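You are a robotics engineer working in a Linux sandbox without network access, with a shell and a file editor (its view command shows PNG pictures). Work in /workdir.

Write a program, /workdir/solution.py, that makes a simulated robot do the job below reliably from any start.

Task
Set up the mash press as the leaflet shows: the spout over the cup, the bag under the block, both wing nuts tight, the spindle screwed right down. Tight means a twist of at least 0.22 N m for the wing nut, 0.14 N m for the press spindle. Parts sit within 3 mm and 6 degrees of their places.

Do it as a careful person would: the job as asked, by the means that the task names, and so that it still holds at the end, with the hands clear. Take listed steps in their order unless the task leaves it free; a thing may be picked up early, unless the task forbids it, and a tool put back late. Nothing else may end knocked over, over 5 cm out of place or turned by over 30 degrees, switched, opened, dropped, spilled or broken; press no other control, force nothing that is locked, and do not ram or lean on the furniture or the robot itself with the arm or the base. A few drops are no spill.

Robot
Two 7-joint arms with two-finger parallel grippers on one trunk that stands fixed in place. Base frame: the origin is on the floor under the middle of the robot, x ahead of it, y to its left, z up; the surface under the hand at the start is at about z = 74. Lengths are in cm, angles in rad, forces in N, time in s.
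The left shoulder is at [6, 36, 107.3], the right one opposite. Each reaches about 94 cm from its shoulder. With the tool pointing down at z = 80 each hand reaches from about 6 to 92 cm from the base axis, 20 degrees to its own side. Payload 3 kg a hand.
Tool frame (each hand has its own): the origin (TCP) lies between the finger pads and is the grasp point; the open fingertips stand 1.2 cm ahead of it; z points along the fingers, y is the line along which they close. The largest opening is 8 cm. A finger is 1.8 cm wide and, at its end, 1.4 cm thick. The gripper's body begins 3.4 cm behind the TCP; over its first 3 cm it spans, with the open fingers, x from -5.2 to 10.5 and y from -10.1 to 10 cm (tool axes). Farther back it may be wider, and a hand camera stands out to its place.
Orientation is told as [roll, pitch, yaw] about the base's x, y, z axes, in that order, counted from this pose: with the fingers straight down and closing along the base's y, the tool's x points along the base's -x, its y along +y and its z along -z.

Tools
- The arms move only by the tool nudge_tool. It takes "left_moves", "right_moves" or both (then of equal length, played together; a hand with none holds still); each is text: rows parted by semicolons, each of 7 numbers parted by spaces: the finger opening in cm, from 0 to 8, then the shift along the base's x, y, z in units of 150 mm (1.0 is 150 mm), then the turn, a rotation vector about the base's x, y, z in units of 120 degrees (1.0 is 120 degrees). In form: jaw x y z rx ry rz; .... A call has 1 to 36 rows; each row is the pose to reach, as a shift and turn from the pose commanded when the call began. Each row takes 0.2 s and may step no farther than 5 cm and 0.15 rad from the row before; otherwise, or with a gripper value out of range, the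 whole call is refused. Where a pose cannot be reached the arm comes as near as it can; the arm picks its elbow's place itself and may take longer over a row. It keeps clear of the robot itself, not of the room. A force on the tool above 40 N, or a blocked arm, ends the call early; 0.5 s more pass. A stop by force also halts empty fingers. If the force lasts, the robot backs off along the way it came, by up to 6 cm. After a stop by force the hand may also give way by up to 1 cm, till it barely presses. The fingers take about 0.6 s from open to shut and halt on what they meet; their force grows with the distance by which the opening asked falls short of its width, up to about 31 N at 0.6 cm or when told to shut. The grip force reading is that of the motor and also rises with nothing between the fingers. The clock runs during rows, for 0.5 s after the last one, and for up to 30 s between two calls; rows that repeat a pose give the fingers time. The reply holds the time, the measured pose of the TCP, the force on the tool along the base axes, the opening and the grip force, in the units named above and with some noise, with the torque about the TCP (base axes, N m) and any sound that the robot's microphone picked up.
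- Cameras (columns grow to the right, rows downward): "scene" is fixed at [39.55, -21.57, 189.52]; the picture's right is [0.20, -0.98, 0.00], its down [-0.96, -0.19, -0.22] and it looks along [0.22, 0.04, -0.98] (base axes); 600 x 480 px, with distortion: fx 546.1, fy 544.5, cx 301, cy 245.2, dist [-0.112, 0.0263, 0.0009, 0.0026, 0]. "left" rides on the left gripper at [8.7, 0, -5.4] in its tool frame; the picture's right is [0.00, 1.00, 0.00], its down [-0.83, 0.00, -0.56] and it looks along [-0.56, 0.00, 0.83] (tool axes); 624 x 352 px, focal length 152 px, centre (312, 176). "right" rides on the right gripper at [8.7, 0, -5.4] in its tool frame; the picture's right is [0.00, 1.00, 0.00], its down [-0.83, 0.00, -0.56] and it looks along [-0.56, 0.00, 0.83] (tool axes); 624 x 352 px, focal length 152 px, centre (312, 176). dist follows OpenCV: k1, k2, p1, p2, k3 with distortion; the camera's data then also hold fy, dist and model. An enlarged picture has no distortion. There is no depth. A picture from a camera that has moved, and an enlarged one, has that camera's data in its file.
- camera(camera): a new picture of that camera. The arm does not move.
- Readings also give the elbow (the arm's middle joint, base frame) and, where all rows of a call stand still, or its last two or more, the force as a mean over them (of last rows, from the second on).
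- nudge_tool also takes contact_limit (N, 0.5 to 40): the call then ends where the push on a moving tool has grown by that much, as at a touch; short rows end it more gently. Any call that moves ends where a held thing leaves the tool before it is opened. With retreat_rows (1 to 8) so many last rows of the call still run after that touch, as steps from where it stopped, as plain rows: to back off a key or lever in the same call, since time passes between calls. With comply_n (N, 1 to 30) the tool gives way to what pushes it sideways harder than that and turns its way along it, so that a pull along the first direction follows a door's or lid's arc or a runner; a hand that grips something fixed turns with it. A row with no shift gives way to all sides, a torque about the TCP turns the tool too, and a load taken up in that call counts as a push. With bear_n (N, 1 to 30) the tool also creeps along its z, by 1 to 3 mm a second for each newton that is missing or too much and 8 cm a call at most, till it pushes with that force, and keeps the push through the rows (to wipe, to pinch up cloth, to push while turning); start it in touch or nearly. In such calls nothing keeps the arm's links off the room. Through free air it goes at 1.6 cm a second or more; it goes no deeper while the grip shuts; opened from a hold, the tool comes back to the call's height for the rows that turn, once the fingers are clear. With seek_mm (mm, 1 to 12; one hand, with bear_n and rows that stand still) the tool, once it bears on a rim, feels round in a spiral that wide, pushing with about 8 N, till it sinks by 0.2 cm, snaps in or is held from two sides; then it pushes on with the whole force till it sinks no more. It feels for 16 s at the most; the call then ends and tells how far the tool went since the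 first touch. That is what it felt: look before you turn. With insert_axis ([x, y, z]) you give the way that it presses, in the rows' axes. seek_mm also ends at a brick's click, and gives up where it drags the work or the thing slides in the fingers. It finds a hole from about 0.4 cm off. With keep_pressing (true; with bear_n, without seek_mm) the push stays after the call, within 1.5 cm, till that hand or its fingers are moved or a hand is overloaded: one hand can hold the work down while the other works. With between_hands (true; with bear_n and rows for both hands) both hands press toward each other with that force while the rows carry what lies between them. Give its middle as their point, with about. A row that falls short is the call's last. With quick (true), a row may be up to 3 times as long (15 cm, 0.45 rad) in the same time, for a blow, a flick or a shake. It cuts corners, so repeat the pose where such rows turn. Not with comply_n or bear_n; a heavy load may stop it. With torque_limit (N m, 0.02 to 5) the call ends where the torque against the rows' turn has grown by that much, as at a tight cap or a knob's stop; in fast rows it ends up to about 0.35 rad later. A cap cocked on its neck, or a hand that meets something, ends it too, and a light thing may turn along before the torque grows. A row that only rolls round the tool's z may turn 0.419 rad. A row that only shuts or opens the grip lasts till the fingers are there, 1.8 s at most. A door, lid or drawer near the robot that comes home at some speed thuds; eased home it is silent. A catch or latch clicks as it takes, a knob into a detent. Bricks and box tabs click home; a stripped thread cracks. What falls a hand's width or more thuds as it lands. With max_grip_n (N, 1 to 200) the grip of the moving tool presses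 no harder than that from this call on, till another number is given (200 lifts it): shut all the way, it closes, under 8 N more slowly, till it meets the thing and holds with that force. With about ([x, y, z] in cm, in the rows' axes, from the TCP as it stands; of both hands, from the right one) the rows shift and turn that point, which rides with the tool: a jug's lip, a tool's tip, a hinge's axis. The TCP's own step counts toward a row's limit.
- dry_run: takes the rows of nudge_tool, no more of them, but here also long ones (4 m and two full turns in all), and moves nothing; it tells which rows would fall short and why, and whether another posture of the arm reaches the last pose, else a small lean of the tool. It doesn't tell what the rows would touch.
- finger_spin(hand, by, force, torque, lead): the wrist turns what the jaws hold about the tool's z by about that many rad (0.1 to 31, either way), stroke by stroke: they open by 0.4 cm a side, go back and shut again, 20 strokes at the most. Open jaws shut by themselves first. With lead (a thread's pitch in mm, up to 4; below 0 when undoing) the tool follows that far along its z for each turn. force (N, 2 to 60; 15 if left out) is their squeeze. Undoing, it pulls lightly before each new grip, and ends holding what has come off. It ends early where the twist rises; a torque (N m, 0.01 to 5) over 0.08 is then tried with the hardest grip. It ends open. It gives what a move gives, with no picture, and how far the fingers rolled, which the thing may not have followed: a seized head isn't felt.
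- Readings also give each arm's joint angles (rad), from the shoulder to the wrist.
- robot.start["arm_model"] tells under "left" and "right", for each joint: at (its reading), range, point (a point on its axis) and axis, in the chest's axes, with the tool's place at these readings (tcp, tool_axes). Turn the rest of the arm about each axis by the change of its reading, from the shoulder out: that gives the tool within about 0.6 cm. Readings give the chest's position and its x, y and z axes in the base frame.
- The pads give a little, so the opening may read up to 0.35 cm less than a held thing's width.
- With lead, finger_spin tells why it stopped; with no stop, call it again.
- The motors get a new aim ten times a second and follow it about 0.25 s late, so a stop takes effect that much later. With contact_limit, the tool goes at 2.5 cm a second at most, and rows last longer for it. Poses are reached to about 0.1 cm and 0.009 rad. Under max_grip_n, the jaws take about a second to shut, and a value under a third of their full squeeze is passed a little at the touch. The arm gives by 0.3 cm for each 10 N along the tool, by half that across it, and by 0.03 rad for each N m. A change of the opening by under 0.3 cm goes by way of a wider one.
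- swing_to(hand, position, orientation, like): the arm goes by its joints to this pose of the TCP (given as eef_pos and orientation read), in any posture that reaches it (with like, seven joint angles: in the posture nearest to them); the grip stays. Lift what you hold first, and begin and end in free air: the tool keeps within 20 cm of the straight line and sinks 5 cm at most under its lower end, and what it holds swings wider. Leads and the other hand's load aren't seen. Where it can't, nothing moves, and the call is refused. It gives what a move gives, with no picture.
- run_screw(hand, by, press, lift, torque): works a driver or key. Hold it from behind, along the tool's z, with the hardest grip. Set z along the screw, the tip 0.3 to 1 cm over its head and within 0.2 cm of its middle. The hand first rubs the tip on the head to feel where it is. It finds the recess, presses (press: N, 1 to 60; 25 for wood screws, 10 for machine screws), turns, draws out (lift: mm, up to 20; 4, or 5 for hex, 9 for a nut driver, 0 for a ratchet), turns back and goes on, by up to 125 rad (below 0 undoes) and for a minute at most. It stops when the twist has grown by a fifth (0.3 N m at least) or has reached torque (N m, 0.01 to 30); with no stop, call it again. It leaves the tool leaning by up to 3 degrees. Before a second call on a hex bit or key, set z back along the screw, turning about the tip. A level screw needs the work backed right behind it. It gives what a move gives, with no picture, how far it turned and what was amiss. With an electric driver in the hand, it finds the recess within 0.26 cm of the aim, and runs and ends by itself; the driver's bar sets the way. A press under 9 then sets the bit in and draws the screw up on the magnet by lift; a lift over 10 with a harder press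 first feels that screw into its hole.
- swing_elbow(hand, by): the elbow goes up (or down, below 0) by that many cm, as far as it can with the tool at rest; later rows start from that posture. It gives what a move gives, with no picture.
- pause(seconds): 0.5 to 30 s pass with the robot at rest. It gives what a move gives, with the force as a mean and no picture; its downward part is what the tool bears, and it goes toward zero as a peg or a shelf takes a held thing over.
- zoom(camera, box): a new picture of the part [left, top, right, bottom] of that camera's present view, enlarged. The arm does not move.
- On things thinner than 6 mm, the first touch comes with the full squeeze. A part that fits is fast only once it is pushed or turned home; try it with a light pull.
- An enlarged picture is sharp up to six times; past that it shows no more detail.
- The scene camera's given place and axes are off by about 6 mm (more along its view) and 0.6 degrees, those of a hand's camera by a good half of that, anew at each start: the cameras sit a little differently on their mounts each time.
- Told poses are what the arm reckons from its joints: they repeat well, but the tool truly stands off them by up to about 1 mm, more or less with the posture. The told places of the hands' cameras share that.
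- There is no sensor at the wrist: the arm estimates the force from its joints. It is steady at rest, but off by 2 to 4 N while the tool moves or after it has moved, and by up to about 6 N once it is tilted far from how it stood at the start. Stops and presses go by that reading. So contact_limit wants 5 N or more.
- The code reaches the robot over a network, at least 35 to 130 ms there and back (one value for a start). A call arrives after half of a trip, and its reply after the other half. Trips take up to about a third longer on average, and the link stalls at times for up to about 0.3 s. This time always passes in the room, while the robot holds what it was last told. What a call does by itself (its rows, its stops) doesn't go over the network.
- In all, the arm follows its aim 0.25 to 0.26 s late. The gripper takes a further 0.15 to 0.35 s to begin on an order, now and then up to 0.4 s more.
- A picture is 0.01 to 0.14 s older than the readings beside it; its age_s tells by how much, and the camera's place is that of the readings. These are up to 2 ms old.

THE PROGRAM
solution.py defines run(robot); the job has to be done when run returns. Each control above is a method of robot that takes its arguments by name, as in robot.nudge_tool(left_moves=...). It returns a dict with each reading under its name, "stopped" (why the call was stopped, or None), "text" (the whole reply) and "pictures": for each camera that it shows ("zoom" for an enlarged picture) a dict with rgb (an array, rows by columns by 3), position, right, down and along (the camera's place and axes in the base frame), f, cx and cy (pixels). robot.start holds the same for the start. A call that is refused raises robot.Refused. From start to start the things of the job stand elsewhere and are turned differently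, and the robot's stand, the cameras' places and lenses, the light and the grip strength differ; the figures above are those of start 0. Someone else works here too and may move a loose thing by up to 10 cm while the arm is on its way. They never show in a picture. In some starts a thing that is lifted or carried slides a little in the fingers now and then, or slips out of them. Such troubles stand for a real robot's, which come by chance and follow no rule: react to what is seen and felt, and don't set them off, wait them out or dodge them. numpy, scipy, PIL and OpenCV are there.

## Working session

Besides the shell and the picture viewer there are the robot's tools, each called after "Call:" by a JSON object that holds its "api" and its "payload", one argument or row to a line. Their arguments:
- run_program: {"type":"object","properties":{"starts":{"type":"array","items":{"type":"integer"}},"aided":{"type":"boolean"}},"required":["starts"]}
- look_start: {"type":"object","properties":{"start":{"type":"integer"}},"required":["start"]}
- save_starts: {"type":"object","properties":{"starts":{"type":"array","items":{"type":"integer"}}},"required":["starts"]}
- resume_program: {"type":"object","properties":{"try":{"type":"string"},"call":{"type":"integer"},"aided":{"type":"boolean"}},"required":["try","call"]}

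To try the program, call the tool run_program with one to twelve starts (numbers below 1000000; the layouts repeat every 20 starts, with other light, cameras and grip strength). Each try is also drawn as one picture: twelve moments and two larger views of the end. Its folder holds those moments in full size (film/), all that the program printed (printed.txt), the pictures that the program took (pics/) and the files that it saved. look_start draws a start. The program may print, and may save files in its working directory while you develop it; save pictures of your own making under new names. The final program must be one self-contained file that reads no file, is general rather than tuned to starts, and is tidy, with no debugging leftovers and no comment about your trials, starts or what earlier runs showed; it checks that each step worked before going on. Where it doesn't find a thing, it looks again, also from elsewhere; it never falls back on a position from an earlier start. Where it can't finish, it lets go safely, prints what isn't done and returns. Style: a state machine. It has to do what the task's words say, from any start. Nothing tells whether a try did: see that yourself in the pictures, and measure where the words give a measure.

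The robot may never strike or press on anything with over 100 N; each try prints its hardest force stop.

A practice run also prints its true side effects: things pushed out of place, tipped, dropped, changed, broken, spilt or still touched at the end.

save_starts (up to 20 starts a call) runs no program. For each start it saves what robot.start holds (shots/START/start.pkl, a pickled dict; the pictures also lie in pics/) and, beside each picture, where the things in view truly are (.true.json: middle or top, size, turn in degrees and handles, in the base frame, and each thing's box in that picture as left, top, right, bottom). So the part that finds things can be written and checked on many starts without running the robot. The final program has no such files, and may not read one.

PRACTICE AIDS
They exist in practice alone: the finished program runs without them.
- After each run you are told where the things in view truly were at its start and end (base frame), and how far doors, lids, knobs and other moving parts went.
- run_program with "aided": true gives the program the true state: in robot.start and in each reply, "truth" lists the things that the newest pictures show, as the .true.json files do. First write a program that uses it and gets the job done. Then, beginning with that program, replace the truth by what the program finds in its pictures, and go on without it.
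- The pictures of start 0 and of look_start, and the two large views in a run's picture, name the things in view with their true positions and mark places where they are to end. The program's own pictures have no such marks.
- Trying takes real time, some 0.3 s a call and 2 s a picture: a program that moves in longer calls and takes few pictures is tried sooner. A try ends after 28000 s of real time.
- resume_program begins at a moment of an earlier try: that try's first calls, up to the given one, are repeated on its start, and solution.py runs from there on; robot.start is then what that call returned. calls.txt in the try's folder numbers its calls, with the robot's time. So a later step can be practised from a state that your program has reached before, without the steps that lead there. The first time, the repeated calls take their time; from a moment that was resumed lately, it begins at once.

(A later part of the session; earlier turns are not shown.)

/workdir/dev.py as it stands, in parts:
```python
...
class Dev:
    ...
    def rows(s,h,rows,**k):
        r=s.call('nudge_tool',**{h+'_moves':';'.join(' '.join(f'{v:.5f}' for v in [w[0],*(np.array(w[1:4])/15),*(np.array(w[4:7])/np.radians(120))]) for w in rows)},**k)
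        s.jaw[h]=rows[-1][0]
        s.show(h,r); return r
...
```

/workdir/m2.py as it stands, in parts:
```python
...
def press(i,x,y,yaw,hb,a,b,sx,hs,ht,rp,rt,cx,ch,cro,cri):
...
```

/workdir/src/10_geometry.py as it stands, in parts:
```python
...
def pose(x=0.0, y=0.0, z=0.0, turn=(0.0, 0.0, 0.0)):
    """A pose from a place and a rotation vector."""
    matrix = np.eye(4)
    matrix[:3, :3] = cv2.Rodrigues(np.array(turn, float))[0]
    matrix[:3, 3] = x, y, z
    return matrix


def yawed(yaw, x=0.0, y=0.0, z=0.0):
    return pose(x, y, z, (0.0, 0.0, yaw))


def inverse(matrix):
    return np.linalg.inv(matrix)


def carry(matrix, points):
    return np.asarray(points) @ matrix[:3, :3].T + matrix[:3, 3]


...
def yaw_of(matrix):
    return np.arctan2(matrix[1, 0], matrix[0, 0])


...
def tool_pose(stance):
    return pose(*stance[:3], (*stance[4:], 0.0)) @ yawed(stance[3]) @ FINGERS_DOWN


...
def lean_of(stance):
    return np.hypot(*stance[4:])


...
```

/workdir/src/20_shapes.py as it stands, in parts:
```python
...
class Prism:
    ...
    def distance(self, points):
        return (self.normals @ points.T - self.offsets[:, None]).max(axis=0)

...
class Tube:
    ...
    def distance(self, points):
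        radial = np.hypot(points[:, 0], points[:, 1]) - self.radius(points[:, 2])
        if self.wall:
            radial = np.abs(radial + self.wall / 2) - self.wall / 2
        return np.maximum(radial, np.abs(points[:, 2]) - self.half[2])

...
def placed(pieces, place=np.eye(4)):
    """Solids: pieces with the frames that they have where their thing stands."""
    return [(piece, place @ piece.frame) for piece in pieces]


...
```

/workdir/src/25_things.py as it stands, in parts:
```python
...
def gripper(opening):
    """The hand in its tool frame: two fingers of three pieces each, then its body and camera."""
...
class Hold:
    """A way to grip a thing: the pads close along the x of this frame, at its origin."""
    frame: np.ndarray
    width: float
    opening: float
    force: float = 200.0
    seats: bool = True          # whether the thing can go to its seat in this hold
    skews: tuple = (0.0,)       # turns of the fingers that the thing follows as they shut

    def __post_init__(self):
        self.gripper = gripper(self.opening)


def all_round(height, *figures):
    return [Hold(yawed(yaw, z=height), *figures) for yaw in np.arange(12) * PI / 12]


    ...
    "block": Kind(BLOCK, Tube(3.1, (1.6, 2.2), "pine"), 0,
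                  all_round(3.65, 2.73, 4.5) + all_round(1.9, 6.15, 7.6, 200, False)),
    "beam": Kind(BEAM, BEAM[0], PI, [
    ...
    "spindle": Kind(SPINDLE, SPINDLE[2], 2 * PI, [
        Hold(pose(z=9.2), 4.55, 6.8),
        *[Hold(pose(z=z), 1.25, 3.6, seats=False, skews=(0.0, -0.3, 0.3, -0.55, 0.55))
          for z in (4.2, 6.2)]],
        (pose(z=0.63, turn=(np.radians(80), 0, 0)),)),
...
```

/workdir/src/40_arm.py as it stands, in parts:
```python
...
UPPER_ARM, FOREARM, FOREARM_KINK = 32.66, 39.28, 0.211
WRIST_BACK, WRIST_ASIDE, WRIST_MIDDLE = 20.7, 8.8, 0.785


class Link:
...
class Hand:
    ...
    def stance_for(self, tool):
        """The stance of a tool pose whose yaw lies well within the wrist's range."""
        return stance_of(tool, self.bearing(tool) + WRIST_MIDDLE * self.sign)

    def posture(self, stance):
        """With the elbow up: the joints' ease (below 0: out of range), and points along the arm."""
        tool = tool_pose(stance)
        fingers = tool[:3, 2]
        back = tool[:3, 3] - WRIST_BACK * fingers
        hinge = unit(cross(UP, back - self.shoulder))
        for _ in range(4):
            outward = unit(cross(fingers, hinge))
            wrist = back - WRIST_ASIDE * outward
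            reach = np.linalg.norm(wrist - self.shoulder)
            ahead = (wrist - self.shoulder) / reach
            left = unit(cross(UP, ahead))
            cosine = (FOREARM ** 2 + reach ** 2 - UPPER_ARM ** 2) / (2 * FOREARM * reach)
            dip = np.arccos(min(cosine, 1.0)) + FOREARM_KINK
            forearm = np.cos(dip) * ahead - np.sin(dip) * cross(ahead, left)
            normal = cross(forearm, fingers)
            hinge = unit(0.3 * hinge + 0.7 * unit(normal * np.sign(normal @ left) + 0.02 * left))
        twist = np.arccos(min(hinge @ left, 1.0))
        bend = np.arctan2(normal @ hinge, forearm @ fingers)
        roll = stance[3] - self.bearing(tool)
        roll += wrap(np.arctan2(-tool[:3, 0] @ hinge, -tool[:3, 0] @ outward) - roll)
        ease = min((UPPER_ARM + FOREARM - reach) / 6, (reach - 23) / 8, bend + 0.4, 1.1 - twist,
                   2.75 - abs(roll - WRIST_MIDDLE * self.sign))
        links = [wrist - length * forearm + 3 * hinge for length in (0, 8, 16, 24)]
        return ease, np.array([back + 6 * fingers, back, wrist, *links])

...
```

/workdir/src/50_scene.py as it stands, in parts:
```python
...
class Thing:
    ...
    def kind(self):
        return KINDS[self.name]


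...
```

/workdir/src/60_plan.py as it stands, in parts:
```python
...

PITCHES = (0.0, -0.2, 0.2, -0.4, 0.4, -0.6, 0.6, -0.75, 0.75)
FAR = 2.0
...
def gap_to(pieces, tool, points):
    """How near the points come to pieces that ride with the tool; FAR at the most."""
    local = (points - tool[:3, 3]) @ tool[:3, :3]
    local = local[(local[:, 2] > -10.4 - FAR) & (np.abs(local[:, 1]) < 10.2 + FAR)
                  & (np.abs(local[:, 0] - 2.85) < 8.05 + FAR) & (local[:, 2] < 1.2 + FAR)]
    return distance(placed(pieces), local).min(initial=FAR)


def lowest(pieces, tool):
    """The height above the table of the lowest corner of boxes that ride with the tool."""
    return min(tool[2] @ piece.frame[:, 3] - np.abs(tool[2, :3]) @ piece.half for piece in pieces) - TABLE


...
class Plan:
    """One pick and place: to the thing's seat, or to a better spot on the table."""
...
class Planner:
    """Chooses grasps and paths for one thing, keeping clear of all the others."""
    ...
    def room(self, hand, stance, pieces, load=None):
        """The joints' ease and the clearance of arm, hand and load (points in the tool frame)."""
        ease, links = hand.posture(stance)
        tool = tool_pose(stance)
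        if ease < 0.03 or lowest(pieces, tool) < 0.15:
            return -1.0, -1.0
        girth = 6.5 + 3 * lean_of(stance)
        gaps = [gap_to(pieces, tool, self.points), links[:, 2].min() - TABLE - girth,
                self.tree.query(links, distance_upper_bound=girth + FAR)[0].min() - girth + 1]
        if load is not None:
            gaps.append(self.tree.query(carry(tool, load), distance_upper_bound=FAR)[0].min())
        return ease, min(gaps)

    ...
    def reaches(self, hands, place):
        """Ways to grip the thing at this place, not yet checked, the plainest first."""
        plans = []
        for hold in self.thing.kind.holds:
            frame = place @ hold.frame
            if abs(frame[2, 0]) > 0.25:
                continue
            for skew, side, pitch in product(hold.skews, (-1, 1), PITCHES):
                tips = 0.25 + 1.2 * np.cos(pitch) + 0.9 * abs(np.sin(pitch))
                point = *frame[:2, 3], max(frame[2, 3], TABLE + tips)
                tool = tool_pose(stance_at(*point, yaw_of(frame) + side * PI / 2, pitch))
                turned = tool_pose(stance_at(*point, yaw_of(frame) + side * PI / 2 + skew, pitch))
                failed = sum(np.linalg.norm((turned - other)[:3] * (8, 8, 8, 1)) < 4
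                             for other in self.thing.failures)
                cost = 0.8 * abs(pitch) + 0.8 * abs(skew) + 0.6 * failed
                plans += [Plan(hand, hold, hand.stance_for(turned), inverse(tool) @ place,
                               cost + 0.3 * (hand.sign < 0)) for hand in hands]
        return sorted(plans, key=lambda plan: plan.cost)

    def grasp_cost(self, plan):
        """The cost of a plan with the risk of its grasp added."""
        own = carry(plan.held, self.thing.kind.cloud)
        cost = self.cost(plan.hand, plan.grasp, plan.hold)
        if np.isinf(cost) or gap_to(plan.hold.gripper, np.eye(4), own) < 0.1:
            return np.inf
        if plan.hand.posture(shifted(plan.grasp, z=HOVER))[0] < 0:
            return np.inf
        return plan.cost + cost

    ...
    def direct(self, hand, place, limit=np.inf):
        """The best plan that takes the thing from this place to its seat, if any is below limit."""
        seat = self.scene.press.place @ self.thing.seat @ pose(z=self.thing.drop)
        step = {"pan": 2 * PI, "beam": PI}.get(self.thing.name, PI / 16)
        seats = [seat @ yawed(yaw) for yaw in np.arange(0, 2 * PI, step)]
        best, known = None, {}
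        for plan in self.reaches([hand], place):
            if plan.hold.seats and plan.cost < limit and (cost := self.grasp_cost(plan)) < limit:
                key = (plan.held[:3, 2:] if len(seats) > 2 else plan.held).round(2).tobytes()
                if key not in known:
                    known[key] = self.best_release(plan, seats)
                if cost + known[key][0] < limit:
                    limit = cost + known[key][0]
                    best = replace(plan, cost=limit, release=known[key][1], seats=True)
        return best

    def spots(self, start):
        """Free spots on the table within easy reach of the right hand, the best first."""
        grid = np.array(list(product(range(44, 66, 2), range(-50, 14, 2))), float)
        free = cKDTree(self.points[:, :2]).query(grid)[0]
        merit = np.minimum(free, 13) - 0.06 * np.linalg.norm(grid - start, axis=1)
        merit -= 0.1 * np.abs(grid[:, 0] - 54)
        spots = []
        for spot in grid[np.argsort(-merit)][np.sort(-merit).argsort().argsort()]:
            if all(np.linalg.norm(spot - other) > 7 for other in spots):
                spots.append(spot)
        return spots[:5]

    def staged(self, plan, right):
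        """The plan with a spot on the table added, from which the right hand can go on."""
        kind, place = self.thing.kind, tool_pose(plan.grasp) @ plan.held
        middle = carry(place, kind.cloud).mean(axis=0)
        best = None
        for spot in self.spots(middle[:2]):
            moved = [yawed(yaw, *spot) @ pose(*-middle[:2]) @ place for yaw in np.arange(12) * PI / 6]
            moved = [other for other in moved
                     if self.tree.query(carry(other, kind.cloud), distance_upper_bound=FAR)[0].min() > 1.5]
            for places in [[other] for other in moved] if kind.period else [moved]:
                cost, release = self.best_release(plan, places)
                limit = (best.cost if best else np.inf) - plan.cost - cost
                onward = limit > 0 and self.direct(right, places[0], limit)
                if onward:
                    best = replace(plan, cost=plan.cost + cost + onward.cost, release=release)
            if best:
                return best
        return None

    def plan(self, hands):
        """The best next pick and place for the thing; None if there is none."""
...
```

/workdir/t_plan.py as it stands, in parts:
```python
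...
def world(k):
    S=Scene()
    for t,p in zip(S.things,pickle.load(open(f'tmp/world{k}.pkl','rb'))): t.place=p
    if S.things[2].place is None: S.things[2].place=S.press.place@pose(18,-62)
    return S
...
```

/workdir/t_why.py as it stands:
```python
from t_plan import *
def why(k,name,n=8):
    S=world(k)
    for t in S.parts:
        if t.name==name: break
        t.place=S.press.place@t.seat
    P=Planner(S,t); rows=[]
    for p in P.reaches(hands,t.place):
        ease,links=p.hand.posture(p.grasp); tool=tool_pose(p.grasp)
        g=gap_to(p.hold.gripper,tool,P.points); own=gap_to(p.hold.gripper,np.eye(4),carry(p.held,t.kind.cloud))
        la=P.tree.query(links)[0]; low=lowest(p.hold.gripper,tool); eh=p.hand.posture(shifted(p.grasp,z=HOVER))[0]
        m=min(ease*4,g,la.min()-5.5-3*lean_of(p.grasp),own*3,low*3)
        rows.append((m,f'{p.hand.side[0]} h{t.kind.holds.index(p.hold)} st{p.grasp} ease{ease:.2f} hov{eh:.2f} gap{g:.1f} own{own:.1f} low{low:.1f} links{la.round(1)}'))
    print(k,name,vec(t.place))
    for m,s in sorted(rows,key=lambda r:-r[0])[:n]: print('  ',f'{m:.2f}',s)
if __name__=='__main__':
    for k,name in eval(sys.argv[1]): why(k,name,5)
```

View /workdir/tmp/v.png

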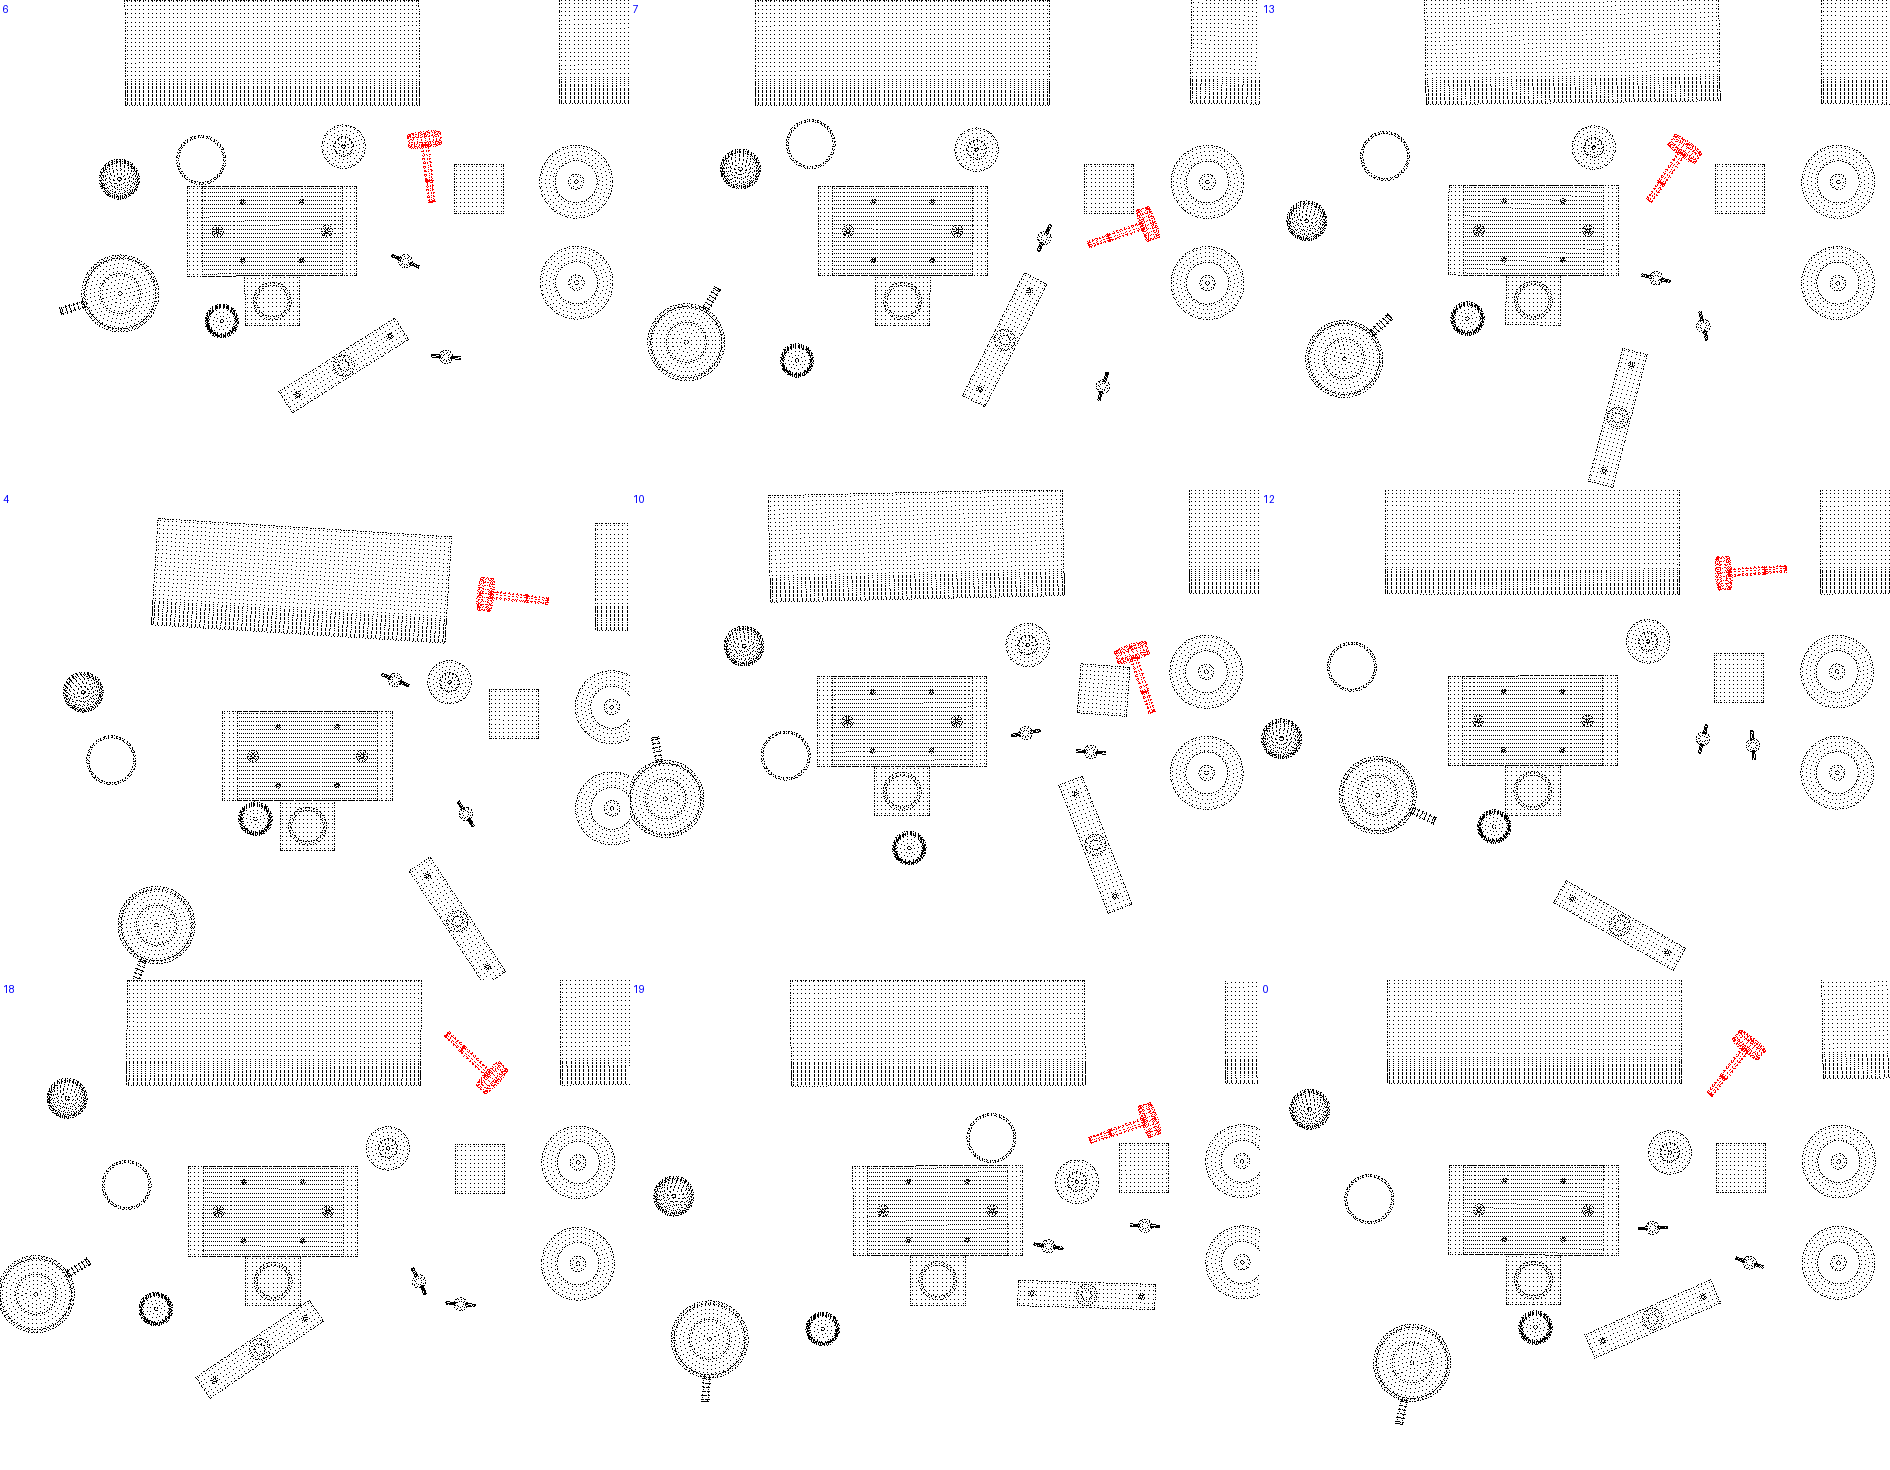

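```bash
cd /workdir; export OMP_NUM_THREADS=1 OPENBLAS_NUM_THREADS=1; python - <<'E'
s=open('src/25_things.py').read()
s=s.replace('''    skews: tuple = (0.0,)       # turns of the fingers that the thing follows as they shut
''','''    skews: tuple = (0.0,)       # turns of the fingers that the thing follows as they shut
    back: float = 0.0           # how far the pads stay short of the origin
    floor: float = 0.0          # the height above the table that the fingertips stay over
    risk: float = 0.0
''')
s=s.replace('''def all_round(height, *figures):
    return [Hold(yawed(yaw, z=height), *figures) for yaw in np.arange(12) * PI / 12]''','''def all_round(height, *figures, **options):
    return [Hold(yawed(yaw, z=height), *figures, **options) for yaw in np.arange(12) * PI / 12]''')
s=s.replace('''all_round(3.65, 2.73, 4.5) + all_round(1.9, 6.15, 7.6, 200, False)),''','''all_round(3.65, 2.73, 4.5, floor=2.2) + all_round(1.9, 6.15, 7.6, seats=False)),''')
s=s.replace('''        Hold(pose(z=9.2), 4.55, 6.8),
        *[Hold(pose(z=z), 1.25, 3.6, seats=False, skews=(0.0, -0.3, 0.3, -0.55, 0.55))
          for z in (4.2, 6.2)]],''','''        *[Hold(yawed(spin, z=9.2), 4.55, 6.8) for spin in (0.0, -0.2, 0.2)],
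        *[Hold(pose(z=z), 1.25, 3.6, seats=False, skews=(0.0, -0.3, 0.3, -0.55, 0.55))
          for z in (2.2, 4.2, 6.2)],
        *[Hold(pose(z=9.2, turn=(0, PI / 2, 0)), 1.56, 3.4, seats=False, skews=(0.0, -0.25, 0.25),
               back=back, risk=0.4) for back in (2.0, 2.4)]],''')
open('src/25_things.py','w').write(s)

s=open('src/40_arm.py').read()
s=s.replace('''        links = [wrist - length * forearm + 3 * hinge for length in (0, 8, 16, 24)]
        return ease, np.array([back + 6 * fingers, back, wrist, *links])''','''        links = [wrist - length * forearm + aside * hinge
                 for length, aside in ((0, 0), (0, 4), (0, 8), (8, 7), (16, 4), (24, 0))]
        return ease, np.array([back + 6 * fingers, back, (back + wrist) / 2, *links])''')
s=s.replace('''WRIST_BACK, WRIST_ASIDE, WRIST_MIDDLE = 20.7, 8.8, 0.785
''','''WRIST_BACK, WRIST_ASIDE, WRIST_MIDDLE = 20.7, 8.8, 0.785
GIRTHS = np.array([4.6, 4.8, 4.8, 5.2, 5.3, 5.2, 5.0, 5.8, 6.5])
''').replace("the joints' ease (below 0: out of range), and points along the arm.","the joints' ease (below 0: out of range), and the middles of GIRTHS.")
open('src/40_arm.py','w').write(s)

s=open('src/60_plan.py').read()
old=s[s.index("        girth = 6.5"):s.index("        if load is not None:")]
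s=s.replace(old,'''        beside = np.minimum(self.tree.query(links, distance_upper_bound=12)[0], links[:, 2] - TABLE)
        gaps = [gap_to(pieces, tool, self.points), (beside - GIRTHS).min() / (1.5 + lean_of(stance))]
''')
old=s[s.index("            if abs(frame[2, 0]) > 0.25:"):s.index("        return sorted(plans")]
s=s.replace(old,'''            slope = np.arcsin(np.clip(frame[2, 0], -1, 1))
            for side, pitch in product((-1, 1), PITCHES if abs(slope) < 0.25 else ()):
                tool = (yawed(yaw_of(frame), *frame[:3, 3]) @ pose(turn=(pitch, 0, 0))
                        if not slope else
                        yawed(yaw_of(frame), *frame[:3, 3]) @ pose(turn=(0, -slope, 0)) @ pose(turn=(pitch, 0, 0)))
                tool = tool @ yawed(side * PI / 2) @ FINGERS_DOWN @ pose(z=-hold.back)
                lift = max(hold.floor + 0.25 - lowest(hold.gripper[:6], tool), 0.0)
                tool[2, 3] += lift
                for skew in hold.skews if lift < 0.75 else ():
                    turned = yawed(skew, *frame[:2, 3]) @ pose(*-frame[:2, 3]) @ tool
                    failed = sum(np.linalg.norm((turned - other)[:3] * (8, 8, 8, 1)) < 4
                                 for other in self.thing.failures)
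                    cost = hold.risk + 0.8 * (abs(pitch) + abs(skew) + lift) + 0.6 * failed
                    plans += [Plan(hand, hold, hand.stance_for(turned), inverse(tool) @ place,
                                   cost + 0.3 * (hand.sign < 0)) for hand in hands]
''').replace('''                tool = (yawed(yaw_of(frame), *frame[:3, 3]) @ pose(turn=(pitch, 0, 0))
                        if not slope else
                        yawed(yaw_of(frame), *frame[:3, 3]) @ pose(turn=(0, -slope, 0)) @ pose(turn=(pitch, 0, 0)))
                tool = tool @ yawed(side * PI / 2) @ FINGERS_DOWN @ pose(z=-hold.back)
''','''                tool = (yawed(yaw_of(frame), *frame[:3, 3]) @ pose(turn=(0, -slope, 0))
                        @ pose(turn=(pitch, 0, 0)) @ yawed(side * PI / 2) @ FINGERS_DOWN @ pose(z=-hold.back))
''')
s=s.replace("for spot in grid[np.argsort(-merit)][np.sort(-merit).argsort().argsort()]:","for spot in grid[np.argsort(-merit)]:")
s=s.replace('''                limit = (best.cost if best else np.inf) - plan.cost - cost
''','''                limit = (best.cost if best else 99.0) - plan.cost - cost
''')
open('src/60_plan.py','w').write(s)
s=open('t_why.py').read()
s=s.replace("la=P.tree.query(links)[0];","la=P.tree.query(links)[0]-GIRTHS;").replace("la.min()-5.5-3*lean_of(p.grasp)","la.min()/(1.5+lean_of(p.grasp))").replace("links{la.round(1)}","link{la.argmin()} {la.min():.1f}")
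open('t_why.py','w').write(s)
E
python t_why.py "[(6,'barrel'),(6,'block'),(7,'block'),(13,'block'),(4,'spindle'),(10,'spindle'),(12,'spindle'),(18,'spindle'),(19,'spindle'),(7,'spindle'),(0,'spindle')]" | awk '/^[0-9]/{n=0} n++<4'
```

```text
6 barrel [82.16 -3.73 74.    0.    0.   -9.83]
   0.41 l h5 st[82.16 -3.73 79.6  -3.57 -0.17 -0.36] ease0.20 hov0.32 gap0.4 own0.5 low4.1 link0 1.9
   0.41 l h5 st[82.16 -3.73 79.6  -0.43 -0.17 -0.36] ease0.20 hov0.32 gap0.4 own0.5 low4.1 link0 1.9
   0.34 l h6 st[82.16 -3.73 79.6  -0.17 -0.07 -0.39] ease0.14 hov0.27 gap0.9 own0.5 low4.1 link0 0.7
6 block [ 84.05 -24.07  74.     0.     0.    -1.86]
   0.29 r h11 st[ 84.05 -24.07  77.91   1.28   0.38  -0.12] ease0.60 hov0.63 gap0.3 own0.2 low2.5 link4 1.2
   0.29 r h11 st[ 84.05 -24.07  77.91  -1.86   0.38  -0.12] ease0.33 hov0.30 gap0.3 own0.2 low2.5 link4 1.2
   0.24 r h11 st[ 84.05 -24.07  77.95  -1.86   0.57  -0.17] ease0.32 hov0.35 gap0.2 own0.2 low2.5 link4 2.9
7 block [ 83.62 -24.51  74.     0.     0.     6.72]
   0.36 r h10 st[ 83.62 -24.51  77.95   1.16   0.55  -0.24] ease0.27 hov0.31 gap0.4 own0.2 low1.5 link4 2.1
   0.36 r h10 st[ 83.62 -24.51  77.95  -1.98   0.55  -0.24] ease0.27 hov0.31 gap0.4 own0.2 low2.5 link4 2.1
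   0.31 r h10 st[ 83.62 -24.51  77.91   1.16   0.37  -0.16] ease0.58 hov0.61 gap0.4 own0.2 low2.5 link4 0.6
13 block [ 83.92 -22.68  74.     0.     0.     2.72]
   0.41 r h11 st[ 83.92 -22.68  77.95  -1.79   0.59  -0.13] ease0.35 hov0.37 gap0.4 own0.2 low2.5 link4 2.4
   0.40 r h11 st[ 83.92 -22.68  77.91  -1.79   0.39  -0.09] ease0.38 hov0.35 gap0.4 own0.2 low2.5 link4 0.8
   0.24 r h11 st[ 83.92 -22.68  77.94  -1.79   0.73  -0.16] ease0.16 hov0.19 gap0.2 own0.2 low2.4 link4 4.0
4 spindle [ 89.11 -53.38  74.63   6.21 112.52 134.1 ]
   -0.05 r h7 st[ 88.45 -44.5   77.96   2.96   0.06  -0.76] ease0.30 hov-0.39 gap-0.0 own0.6 low1.9 link5 -0.1
   -0.23 r h7 st[ 89.24 -44.89  78.4    0.1    0.22  -0.38] ease0.35 hov0.49 gap-0.2 own0.6 low2.4 link0 7.5
   -0.32 r h6 st[ 88.73 -44.48  77.67   2.96   0.06  -0.76] ease0.27 hov-0.37 gap-0.3 own0.2 low1.7 link5 -0.1
10 spindle [ 73.17 -49.59  74.63  53.25  74.    88.19]
   0.67 r h7 st[ 81.68 -47.33  78.54   2.16   0.26  -0.04] ease0.56 hov0.64 gap0.7 own0.6 low2.7 link0 10.2
   0.67 r h7 st[ 81.68 -47.33  78.54  -0.98   0.26  -0.04] ease0.56 hov0.64 gap0.7 own0.6 low2.7 link0 10.2
   0.60 r h6 st[ 81.69 -47.23  78.16   2.16   0.26  -0.04] ease0.55 hov0.64 gap0.6 own0.2 low2.3 link0 9.9
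12 spindle [  93.75  -50.27   74.63    3.9  -113.74 -135.55]
   1.34 r h7 st[ 91.73 -41.32  78.18   2.91   0.04  -0.62] ease0.34 hov0.36 gap1.6 own0.6 low2.2 link5 2.9
   0.67 r h6 st[ 91.96 -41.31  77.85   2.91   0.04  -0.62] ease0.34 hov0.36 gap1.4 own0.2 low1.8 link5 3.0
   0.48 r h7 st[ 92.14 -41.44  78.4    2.92   0.09  -0.43] ease0.12 hov0.27 gap0.9 own0.6 low2.4 link5 5.6
18 spindle [ 97.34 -38.8   74.63  75.77 -30.59 -36.46]
   -0.36 r h2 st[ 91.05 -45.32  76.62  -2.26   0.17  -0.41] ease0.07 hov0.06 gap-0.4 own1.0 low0.3 link0 8.3
   -0.36 r h2 st[ 91.05 -45.32  76.62   0.88   0.17  -0.41] ease0.09 hov0.26 gap-0.4 own1.0 low0.3 link0 8.3
   -0.39 r h7 st[ 89.78 -44.24  77.96   2.69  -0.49  -0.59] ease0.01 hov0.06 gap-0.4 own0.6 low1.9 link5 6.4
19 spindle [ 82.08 -40.65  74.63  79.23  13.16  15.69]
   1.66 r h7 st[ 84.51 -48.85  78.54   0.1   -0.16  -0.21] ease0.81 hov0.92 gap1.7 own0.6 low2.7 link5 4.5
   1.17 r h7 st[ 84.51 -48.85  78.54   3.24  -0.16  -0.21] ease0.29 hov0.28 gap1.7 own0.6 low2.7 link5 4.5
   1.08 r h7 st[ 84.05 -48.91  78.4    3.26  -0.13  -0.41] ease0.28 hov0.26 gap1.1 own0.6 low2.4 link5 4.9
7 spindle [ 70.04 -40.44  74.63  79.2   13.41  15.98]
   1.53 r h7 st[ 72.4  -48.92  78.54   0.6   -0.03  -0.26] ease0.66 hov0.76 gap1.5 own0.6 low2.7 link0 11.7
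   1.48 r h7 st[ 72.79 -48.65  78.59   0.59  -0.15  -0.1 ] ease0.85 hov0.88 gap1.5 own0.6 low2.9 link0 11.2
   1.42 r h7 st[ 72.01 -48.94  78.4    0.37  -0.02  -0.43] ease0.44 hov0.51 gap1.4 own0.6 low2.4 link5 10.1
0 spindle [ 88.63 -39.2   74.63  74.2   35.71  42.56]
   0.75 r h3 st[ 90.32 -40.55  75.71   3.02  -0.05  -0.4 ] ease0.30 hov0.49 gap0.8 own1.2 low0.3 link5 2.5
   0.75 r h4 st[ 91.86 -41.78  75.74   3.02  -0.09  -0.74] ease0.39 hov0.46 gap0.8 own1.2 low0.2 link4 2.8
   0.75 r h3 st[ 90.32 -40.55  75.75   3.02  -0.07  -0.6 ] ease0.59 hov0.59 gap0.7 own1.2 low0.3 link5 3.6
```

```bash
cd /workdir; export OMP_NUM_THREADS=1 OPENBLAS_NUM_THREADS=1; python - <<'E'
s=open('src/25_things.py').read()
s=s.replace('''        *[Hold(pose(z=z), 1.25, 3.6, seats=False, skews=(0.0, -0.3, 0.3, -0.55, 0.55))
          for z in (2.2, 4.2, 6.2)],''','''        *[Hold(yawed(spin, z=z), 1.25, 3.2, seats=False, skews=(0.0, -0.3, 0.3, -0.55, 0.55))
          for z, spin in product((2.2, 4.2, 6.2), (0.0, -0.3, 0.3))],''')
open('src/25_things.py','w').write(s)
s=open('src/60_plan.py').read()
s=s.replace("abs(slope) < 0.25","abs(slope) < 0.35")
open('src/60_plan.py','w').write(s)
s=open('t_why.py').read()
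s=s.replace("rows.append((m,f'","loc=(P.points-tool[:3,3])@tool[:3,:3]; near=P.points[distance(placed(p.hold.gripper),loc).argmin()] if m>-0.6 else 0\n        rows.append((m,f'{near} ")
open('t_why.py','w').write(s)
E
python t_why.py "[(4,'spindle'),(18,'spindle'),(6,'block')]"
```

```text
4 spindle [ 89.11 -53.38  74.63   6.21 112.52 134.1 ]
   0.75 [ 84.41 -38.64  76.23] r h10 st[ 89.78 -47.31  76.42   0.89  -0.04  -0.35] ease0.22 hov0.39 gap1.4 own0.8 low0.3 link6 5.3
   0.74 [ 76.52 -46.72  77.6 ] r h10 st[ 89.78 -47.31  76.42   1.14   0.05  -0.35] ease0.19 hov0.35 gap1.2 own0.8 low0.3 link6 6.5
   0.67 [ 96.84 -39.41  89.9 ] r h10 st[ 89.78 -47.31  76.42   1.68  -0.16  -0.32] ease0.17 hov0.33 gap1.4 own0.5 low0.3 link6 3.9
   0.46 [ 94.5  -39.27  88.7 ] r h10 st[ 89.78 -47.31  76.42   1.93  -0.08  -0.35] ease0.22 hov0.38 gap0.5 own0.5 low0.3 link6 4.8
   0.33 [ 76.51 -49.83  77.6 ] r h10 st[ 89.78 -47.31  76.27   1.41  -0.05  -0.29] ease0.08 hov0.24 gap1.6 own0.9 low0.3 link0 5.1
18 spindle [ 97.34 -38.8   74.63  75.77 -30.59 -36.46]
   -0.36 [ 81.45 -40.69  77.6 ] r h2 st[ 91.05 -45.32  76.62  -2.26   0.17  -0.41] ease0.07 hov0.06 gap-0.4 own1.0 low0.3 link0 8.3
   -0.36 [ 81.45 -40.69  77.6 ] r h2 st[ 91.05 -45.32  76.62   0.88   0.17  -0.41] ease0.09 hov0.26 gap-0.4 own1.0 low0.3 link0 8.3
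   -0.39 [ 93.29 -34.83  79.95] r h13 st[ 89.78 -44.24  77.96   2.69  -0.49  -0.59] ease0.01 hov0.06 gap-0.4 own0.6 low1.9 link5 6.4
   -0.50 [ 81.45 -40.3   77.6 ] r h2 st[ 91.05 -45.32  76.52   0.86   0.02  -0.28] ease-0.12 hov0.02 gap-0.1 own1.0 low0.3 link5 8.5
   -0.67 0 r h2 st[ 91.05 -45.32  76.52  -2.28   0.02  -0.28] ease-0.17 hov-0.17 gap-0.1 own1.0 low0.3 link5 8.5
6 block [ 84.05 -24.07  74.     0.     0.    -1.86]
   0.29 [ 94.2  -26.76  81.51] r h11 st[ 84.05 -24.07  77.91   1.28   0.38  -0.12] ease0.60 hov0.63 gap0.3 own0.2 low2.5 link4 1.2
   0.29 [ 94.2  -26.76  81.51] r h11 st[ 84.05 -24.07  77.91  -1.86   0.38  -0.12] ease0.33 hov0.30 gap0.3 own0.2 low2.5 link4 1.2
   0.24 [ 93.01 -30.36  79.44] r h11 st[ 84.05 -24.07  77.95  -1.86   0.57  -0.17] ease0.32 hov0.35 gap0.2 own0.2 low2.5 link4 2.9
   0.23 [ 72.59 -22.22  79.89] r h10 st[ 84.05 -24.07  77.95   1.01   0.51  -0.32] ease0.23 hov0.28 gap0.5 own0.2 low1.5 link4 0.5
   0.23 [ 72.59 -22.22  79.89] r h10 st[ 84.05 -24.07  77.95  -2.13   0.51  -0.32] ease0.23 hov0.28 gap0.5 own0.2 low2.5 link4 0.5
```

```bash
cd /workdir; export OMP_NUM_THREADS=1 OPENBLAS_NUM_THREADS=1; cat > t_opt.py <<'E'
from t_plan import *
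from scipy.optimize import differential_evolution as de
k=int(sys.argv[1]); S=world(k); t=S.parts[-1]
for u in S.parts[:-1]: u.place=S.press.place@u.seat
P=Planner(S,t); h=hands[0]; place=t.place
def ev(v,kind,side,show=False):
    z,spin,pitch,skew,back=v
    if kind=='shaft': fr=yawed(spin,z=z); op=3.0; back=0
    elif kind=='knob': fr=yawed(spin,z=9.2); op=6.2; back=0; skew=skew*.3
    else: fr=pose(z=9.2,turn=(0,PI/2,0)); op=3.2; back=2+back*.5
    G=gripper(op); frame=place@fr; slope=np.arcsin(frame[2,0])
    tool=yawed(yaw_of(frame),*frame[:3,3])@pose(turn=(0,-slope,0))@pose(turn=(pitch,0,0))@yawed(side*PI/2)@FINGERS_DOWN@pose(z=-back)
    lift=max(.25-lowest(G[:6],tool),0); tool[2,3]+=lift
    turned=yawed(skew,*frame[:2,3])@pose(*-frame[:2,3])@tool
    st=h.stance_for(turned); ease,links=h.posture(st)
    g=gap_to(G,turned,P.points); own=gap_to(G,np.eye(4),carry(inverse(tool)@place,t.kind.cloud)); la=(P.tree.query(links)[0]-GIRTHS).min()
    m=min(ease*4,g,la/2,own*3,lowest(G[6:],turned),(0.95-lift)*3)
    if show: print(kind,side,f'{m:.2f}',v,st,f'ease{ease:.2f} g{g:.1f} own{own:.1f} la{la:.1f} lift{lift:.2f}')
    return -m
for kind in('shaft','knob','face'):
    for side in(-1,1):
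        r=de(ev,[(1,7.2),(-.6,.6),(-.9,.9),(-.7,.7),(0,1)],args=(kind,side),maxiter=25,popsize=12,seed=0,polish=False); ev(r.x,kind,side,True)
E
python t_opt.py 18
```

```text
shaft -1 0.39 [ 6.51  0.33  0.45 -0.57  0.  ] [ 92.89 -43.41  76.57   3.51  -0.16  -0.52] ease0.10 g0.8 own0.1 la4.8 lift0.81
shaft 1 0.40 [ 6.48  0.33  0.43 -0.25  0.3 ] [ 92.91 -43.39  76.57   0.69   0.01  -0.54] ease0.11 g1.7 own0.1 la5.4 lift0.81
knob -1 0.18 [ 1.53  0.25  0.53 -0.7   0.7 ] [ 91.05 -45.32  76.79  -2.44   0.14  -0.56] ease0.05 g0.2 own0.6 la7.0 lift0.56
knob 1 0.80 [ 4.6   0.3   0.3  -0.7   0.22] [ 91.05 -45.32  76.91   0.69  -0.05  -0.41] ease0.20 g0.8 own0.5 la6.7 lift0.68
face -1 0.96 [ 5.9  -0.52 -0.34  0.7   1.  ] [ 90.24 -44.85  78.54  -0.04  -0.19  -0.33] ease0.24 g1.0 own0.7 la5.3 lift0.00
face 1 2.00 [ 4.46  0.29 -0.57  0.7   0.99] [ 89.73 -44.86  78.29   3.12  -0.19  -0.56] ease0.65 g2.0 own0.7 la7.5 lift0.00
```

```bash
cd /workdir; export OMP_NUM_THREADS=1 OPENBLAS_NUM_THREADS=1; python - <<'E'
s=open('src/25_things.py').read()
s=s.replace('''        *[Hold(yawed(spin, z=9.2), 4.55, 6.8) for spin in (0.0, -0.2, 0.2)],''','''        Hold(pose(z=9.2), 4.55, 6.8),
        *[Hold(yawed(spin, z=9.2), 4.55, 6.4, seats=False, skews=(0.0, -0.2, 0.2), risk=0.3)
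          for spin in (-0.3, 0.3)],''')
s=s.replace("1.56, 3.4, seats=False, skews=(0.0, -0.25, 0.25),","1.56, 3.8, seats=False, skews=(0.0, -0.3, 0.3),")
open('src/25_things.py','w').write(s)
s=open('src/60_plan.py').read()
s=s.replace("PITCHES = (0.0, -0.2, 0.2, -0.4, 0.4, -0.6, 0.6, -0.75, 0.75)","PITCHES = 0.15 * np.arange(-5, 6)").replace("lift < 0.75","lift < 0.8")
s=s.replace('''        own = carry(plan.held, self.thing.kind.cloud)
''','''        own = carry(tool_pose(plan.grasp) @ plan.lying, self.thing.kind.cloud)
''') if 0 else s
s=s.replace('''    def grasp_cost(self, plan):
        """The cost of a plan with the risk of its grasp added."""
        own = carry(plan.held, self.thing.kind.cloud)
        cost = self.cost(plan.hand, plan.grasp, plan.hold)
        if np.isinf(cost) or gap_to(plan.hold.gripper, np.eye(4), own) < 0.1:
            return np.inf
''','''    def grasp_cost(self, plan, place):
        """The cost of a plan with the risk of its grasp added."""
        own = carry(place, self.thing.kind.cloud)
        cost = self.cost(plan.hand, plan.grasp, plan.hold)
        if np.isinf(cost) or gap_to(plan.hold.gripper, tool_pose(plan.grasp), own) < 0.1:
            return np.inf
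''').replace("self.grasp_cost(plan)","self.grasp_cost(plan, place)")
open('src/60_plan.py','w').write(s)
E
time (python t_plan.py "range(10)" > tmp/a.txt 2>&1 & python t_plan.py "range(10,20)" > tmp/b.txt 2>&1; wait); cat tmp/a.txt tmp/b.txt | grep -v 'bag:. c1.3\|spindle:r c1.3' | cut -c1-130
```

```text
layout 0
    [87. 18.] bag:l* c2.2 h4 lean0.3 e0.48 g2.0 -> (54,12) yaw-2.5 lean0.3 e0.67 g2.0 3s
    [ 89. -39.] spindle:r* c4.4 h3 lean0.4 e0.39 g0.9 -> (55,-38) yaw1.4 lean0.4 e0.27 g2.0 2s
    [ 55. -35.] spindle:r c1.9 h0 lean0.7 e0.12 g1.4 ->  yaw0.2 lean0.6 e0.50 g2.0 2s
layout 1
    [76.  6.] bag:r c1.8 h9 lean0.3 e0.57 g2.0 ->  yaw0.9 lean0.3 e0.66 g0.3 5s
    [ 80. -48.] spindle:r* c1.9 h3 lean0.0 e0.52 g2.0 -> (50,-43) yaw-0.3 lean0.0 e0.57 g2.0 2s
layout 2
    [75.  3.] bag:r c1.6 h8 lean0.1 e0.57 g2.0 ->  yaw0.8 lean0.1 e0.93 g0.3 2s
    [ 85. -54.] spindle:r* c1.6 h9 lean0.0 e0.35 g1.3 -> (54,-44) yaw1.9 lean0.0 e0.66 g2.0 2s
layout 3
    [81. 14.] bag:l* c1.7 h4 lean0.0 e0.45 g2.0 -> (54,12) yaw-1.1 lean0.0 e0.80 g2.0 2s
    [ 66. -48.] spindle:r* c1.3 h9 lean0.0 e0.82 g1.5 -> (54,-42) yaw2.1 lean0.0 e0.65 g2.0 1s
layout 4
    [76. 13.] bag:l* c1.6 h1 lean0.0 e1.08 g2.0 -> (54,12) yaw-0.6 lean0.0 e0.80 g2.0 4s
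    [ 89. -53.] spindle:r* c2.7 h10 lean0.3 e0.08 g1.6 -> (54,-44) yaw-0.7 lean0.3 e0.65 g2.0 2s
layout 5
    [ 88. -45.] spindle:r* c3.6 h11 lean0.4 e0.17 g1.4 -> (54,-44) yaw0.5 lean0.4 e0.16 g2.0 1s
layout 6
    [82. -4.] barrel:r c2.3 h10 lean0.1 e0.04 g0.3 ->  yaw1.0 lean0.1 e0.95 g1.5 1s
    [79.  8.] bag:r c2.5 h7 lean0.4 e0.28 g1.9 ->  yaw1.8 lean0.4 e0.55 g0.3 3s
    [ 84. -24.] block:r c2.7 h11 lean0.4 e0.53 g0.3 ->  yaw1.9 lean0.4 e0.58 g0.6 2s
    [ 76. -37.] spindle:r* c2.1 h13 lean0.2 e0.80 g0.9 -> (55,-38) yaw0.6 lean0.2 e0.53 g2.0 2s
layout 7
    [84. -1.] barrel:l* c1.8 h5 lean0.6 e0.39 g0.9 -> (54,4) yaw-2.9 lean0.6 e0.71 g2.0 1s
    [81.  9.] bag:l* c1.9 h3 lean0.1 e0.53 g2.0 -> (54,10) yaw-0.9 lean0.1 e0.61 g2.0 4s
    [ 84. -25.] block:r c2.1 h11 lean0.3 e0.49 g0.3 ->  yaw1.1 lean0.3 e0.72 g1.3 3s
    [ 70. -40.] spindle:r* c1.9 h13 lean0.2 e0.83 g1.2 -> (56,-43) yaw0.9 lean0.2 e0.56 g2.0 2s
layout 8
    [84. -1.] barrel:l* c1.7 h5 lean0.6 e0.38 g1.0 -> (54,4) yaw-2.8 lean0.6 e0.64 g2.0 1s
    [79. 11.] bag:l* c1.6 h3 lean0.0 e0.51 g2.0 -> (54,12) yaw-0.8 lean0.0 e0.80 g2.0 3s
    [ 74. -44.] spindle:r* c1.3 h9 lean0.0 e0.96 g1.7 -> (54,-38) yaw2.3 lean0.0 e0.64 g2.0 2s
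layout 9
    [79. 10.] bag:l* c1.7 h3 lean0.0 e0.44 g2.0 -> (54,10) yaw-0.8 lean0.0 e0.82 g2.0 3s
    [ 85. -42.] spindle:r* c1.9 h9 lean0.0 e0.17 g1.5 -> (54,-44) yaw2.0 lean0.0 e0.65 g2.0 3s
layout 10
    [83.  9.] bag:l* c2.2 h3 lean0.3 e0.63 g2.0 -> (54,8) yaw-2.2 lean0.3 e0.57 g2.0 4s
    [ 73. -50.] spindle:r* c2.6 h13 lean0.2 e0.65 g0.7 -> (56,-41) yaw-0.9 lean0.2 e0.51 g2.0 3s
layout 11
    [ 80. -52.] spindle:r* c1.9 h9 lean0.1 e0.40 g1.1 -> (54,-44) yaw-0.9 lean0.1 e0.47 g2.0 2s
layout 12
    [69. 22.] bag:l* c1.6 h4 lean0.0 e1.02 g2.0 -> (54,12) yaw-1.1 lean0.0 e0.80 g2.0 3s
    [ 94. -50.] spindle:r* c3.2 h13 lean0.6 e0.47 g1.3 -> (56,-44) yaw0.2 lean0.6 e0.75 g2.0 2s
    [ 52. -36.] spindle:r c1.4 h0 lean0.7 e0.45 g2.0 ->  yaw0.2 lean0.6 e0.50 g2.0 0s
layout 13
    [73. 18.] bag:l* c1.6 h4 lean0.0 e1.10 g2.0 -> (54,12) yaw-0.7 lean0.0 e0.80 g2.0 3s
    [ 84. -23.] block:r c2.4 h0 lean0.1 e0.12 g0.3 ->  yaw1.0 lean0.1 e1.00 g1.4 2s
    [ 76. -31.] spindle:r* c2.0 h9 lean0.1 e0.35 g0.9 -> (53,-34) yaw-0.1 lean0.1 e0.87 g2.0 3s
layout 14
    [78. 24.] bag:l* c1.6 h4 lean0.0 e1.10 g2.0 -> (54,12) yaw-1.1 lean0.0 e0.80 g2.0 3s
    [ 91. -44.] spindle:r c2.7 h0 lean0.6 e0.11 g0.5 ->  yaw2.0 lean0.8 e0.34 g1.7 2s
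layout 15
    [84.  8.] bag:l* c2.2 h4 lean0.3 e0.50 g2.0 -> (54,8) yaw-2.4 lean0.3 e0.66 g2.0 3s
    [ 85. -42.] spindle:r* c2.2 h13 lean0.2 e0.69 g1.2 -> (55,-46) yaw0.9 lean0.2 e0.45 g2.0 2s
layout 16
    [73. 25.] bag:l* c1.6 h4 lean0.0 e1.10 g2.0 -> (54,12) yaw-1.0 lean0.0 e0.80 g2.0 3s
    [ 92. -37.] spindle:r* c2.5 h13 lean0.3 e0.41 g1.9 -> (56,-41) yaw2.6 lean0.3 e0.45 g2.0 1s
layout 17
    [ 63. -51.] nut:r c1.4 h0 lean0.3 e0.44 g0.7 ->  yaw0.8 lean0.3 e0.87 g0.8 1s
    [ 81. -55.] spindle:r* c1.9 h13 lean0.2 e0.62 g2.0 -> (56,-43) yaw-1.1 lean0.2 e0.56 g2.0 2s
layout 18
    [88. 15.] bag:l* c2.5 h6 lean0.4 e0.46 g2.0 -> (54,12) yaw-2.3 lean0.4 e0.52 g2.0 3s
    [ 97. -39.] spindle:r* c4.2 h2 lean0.4 e0.20 g0.8 -> (55,-44) yaw2.3 lean0.4 e0.32 g0.8 1s
layout 19
    [74. 19.] bag:l* c1.6 h5 lean0.0 e1.10 g2.0 -> (54,12) yaw-1.1 lean0.0 e0.80 g2.0 3s
    [ 82. -41.] spindle:r* c2.3 h12 lean0.2 e0.61 g2.0 -> (56,-45) yaw2.1 lean0.2 e0.52 g2.0 2s
real	1m42.207s
user	2m54.226s
sys	0m28.714s
```

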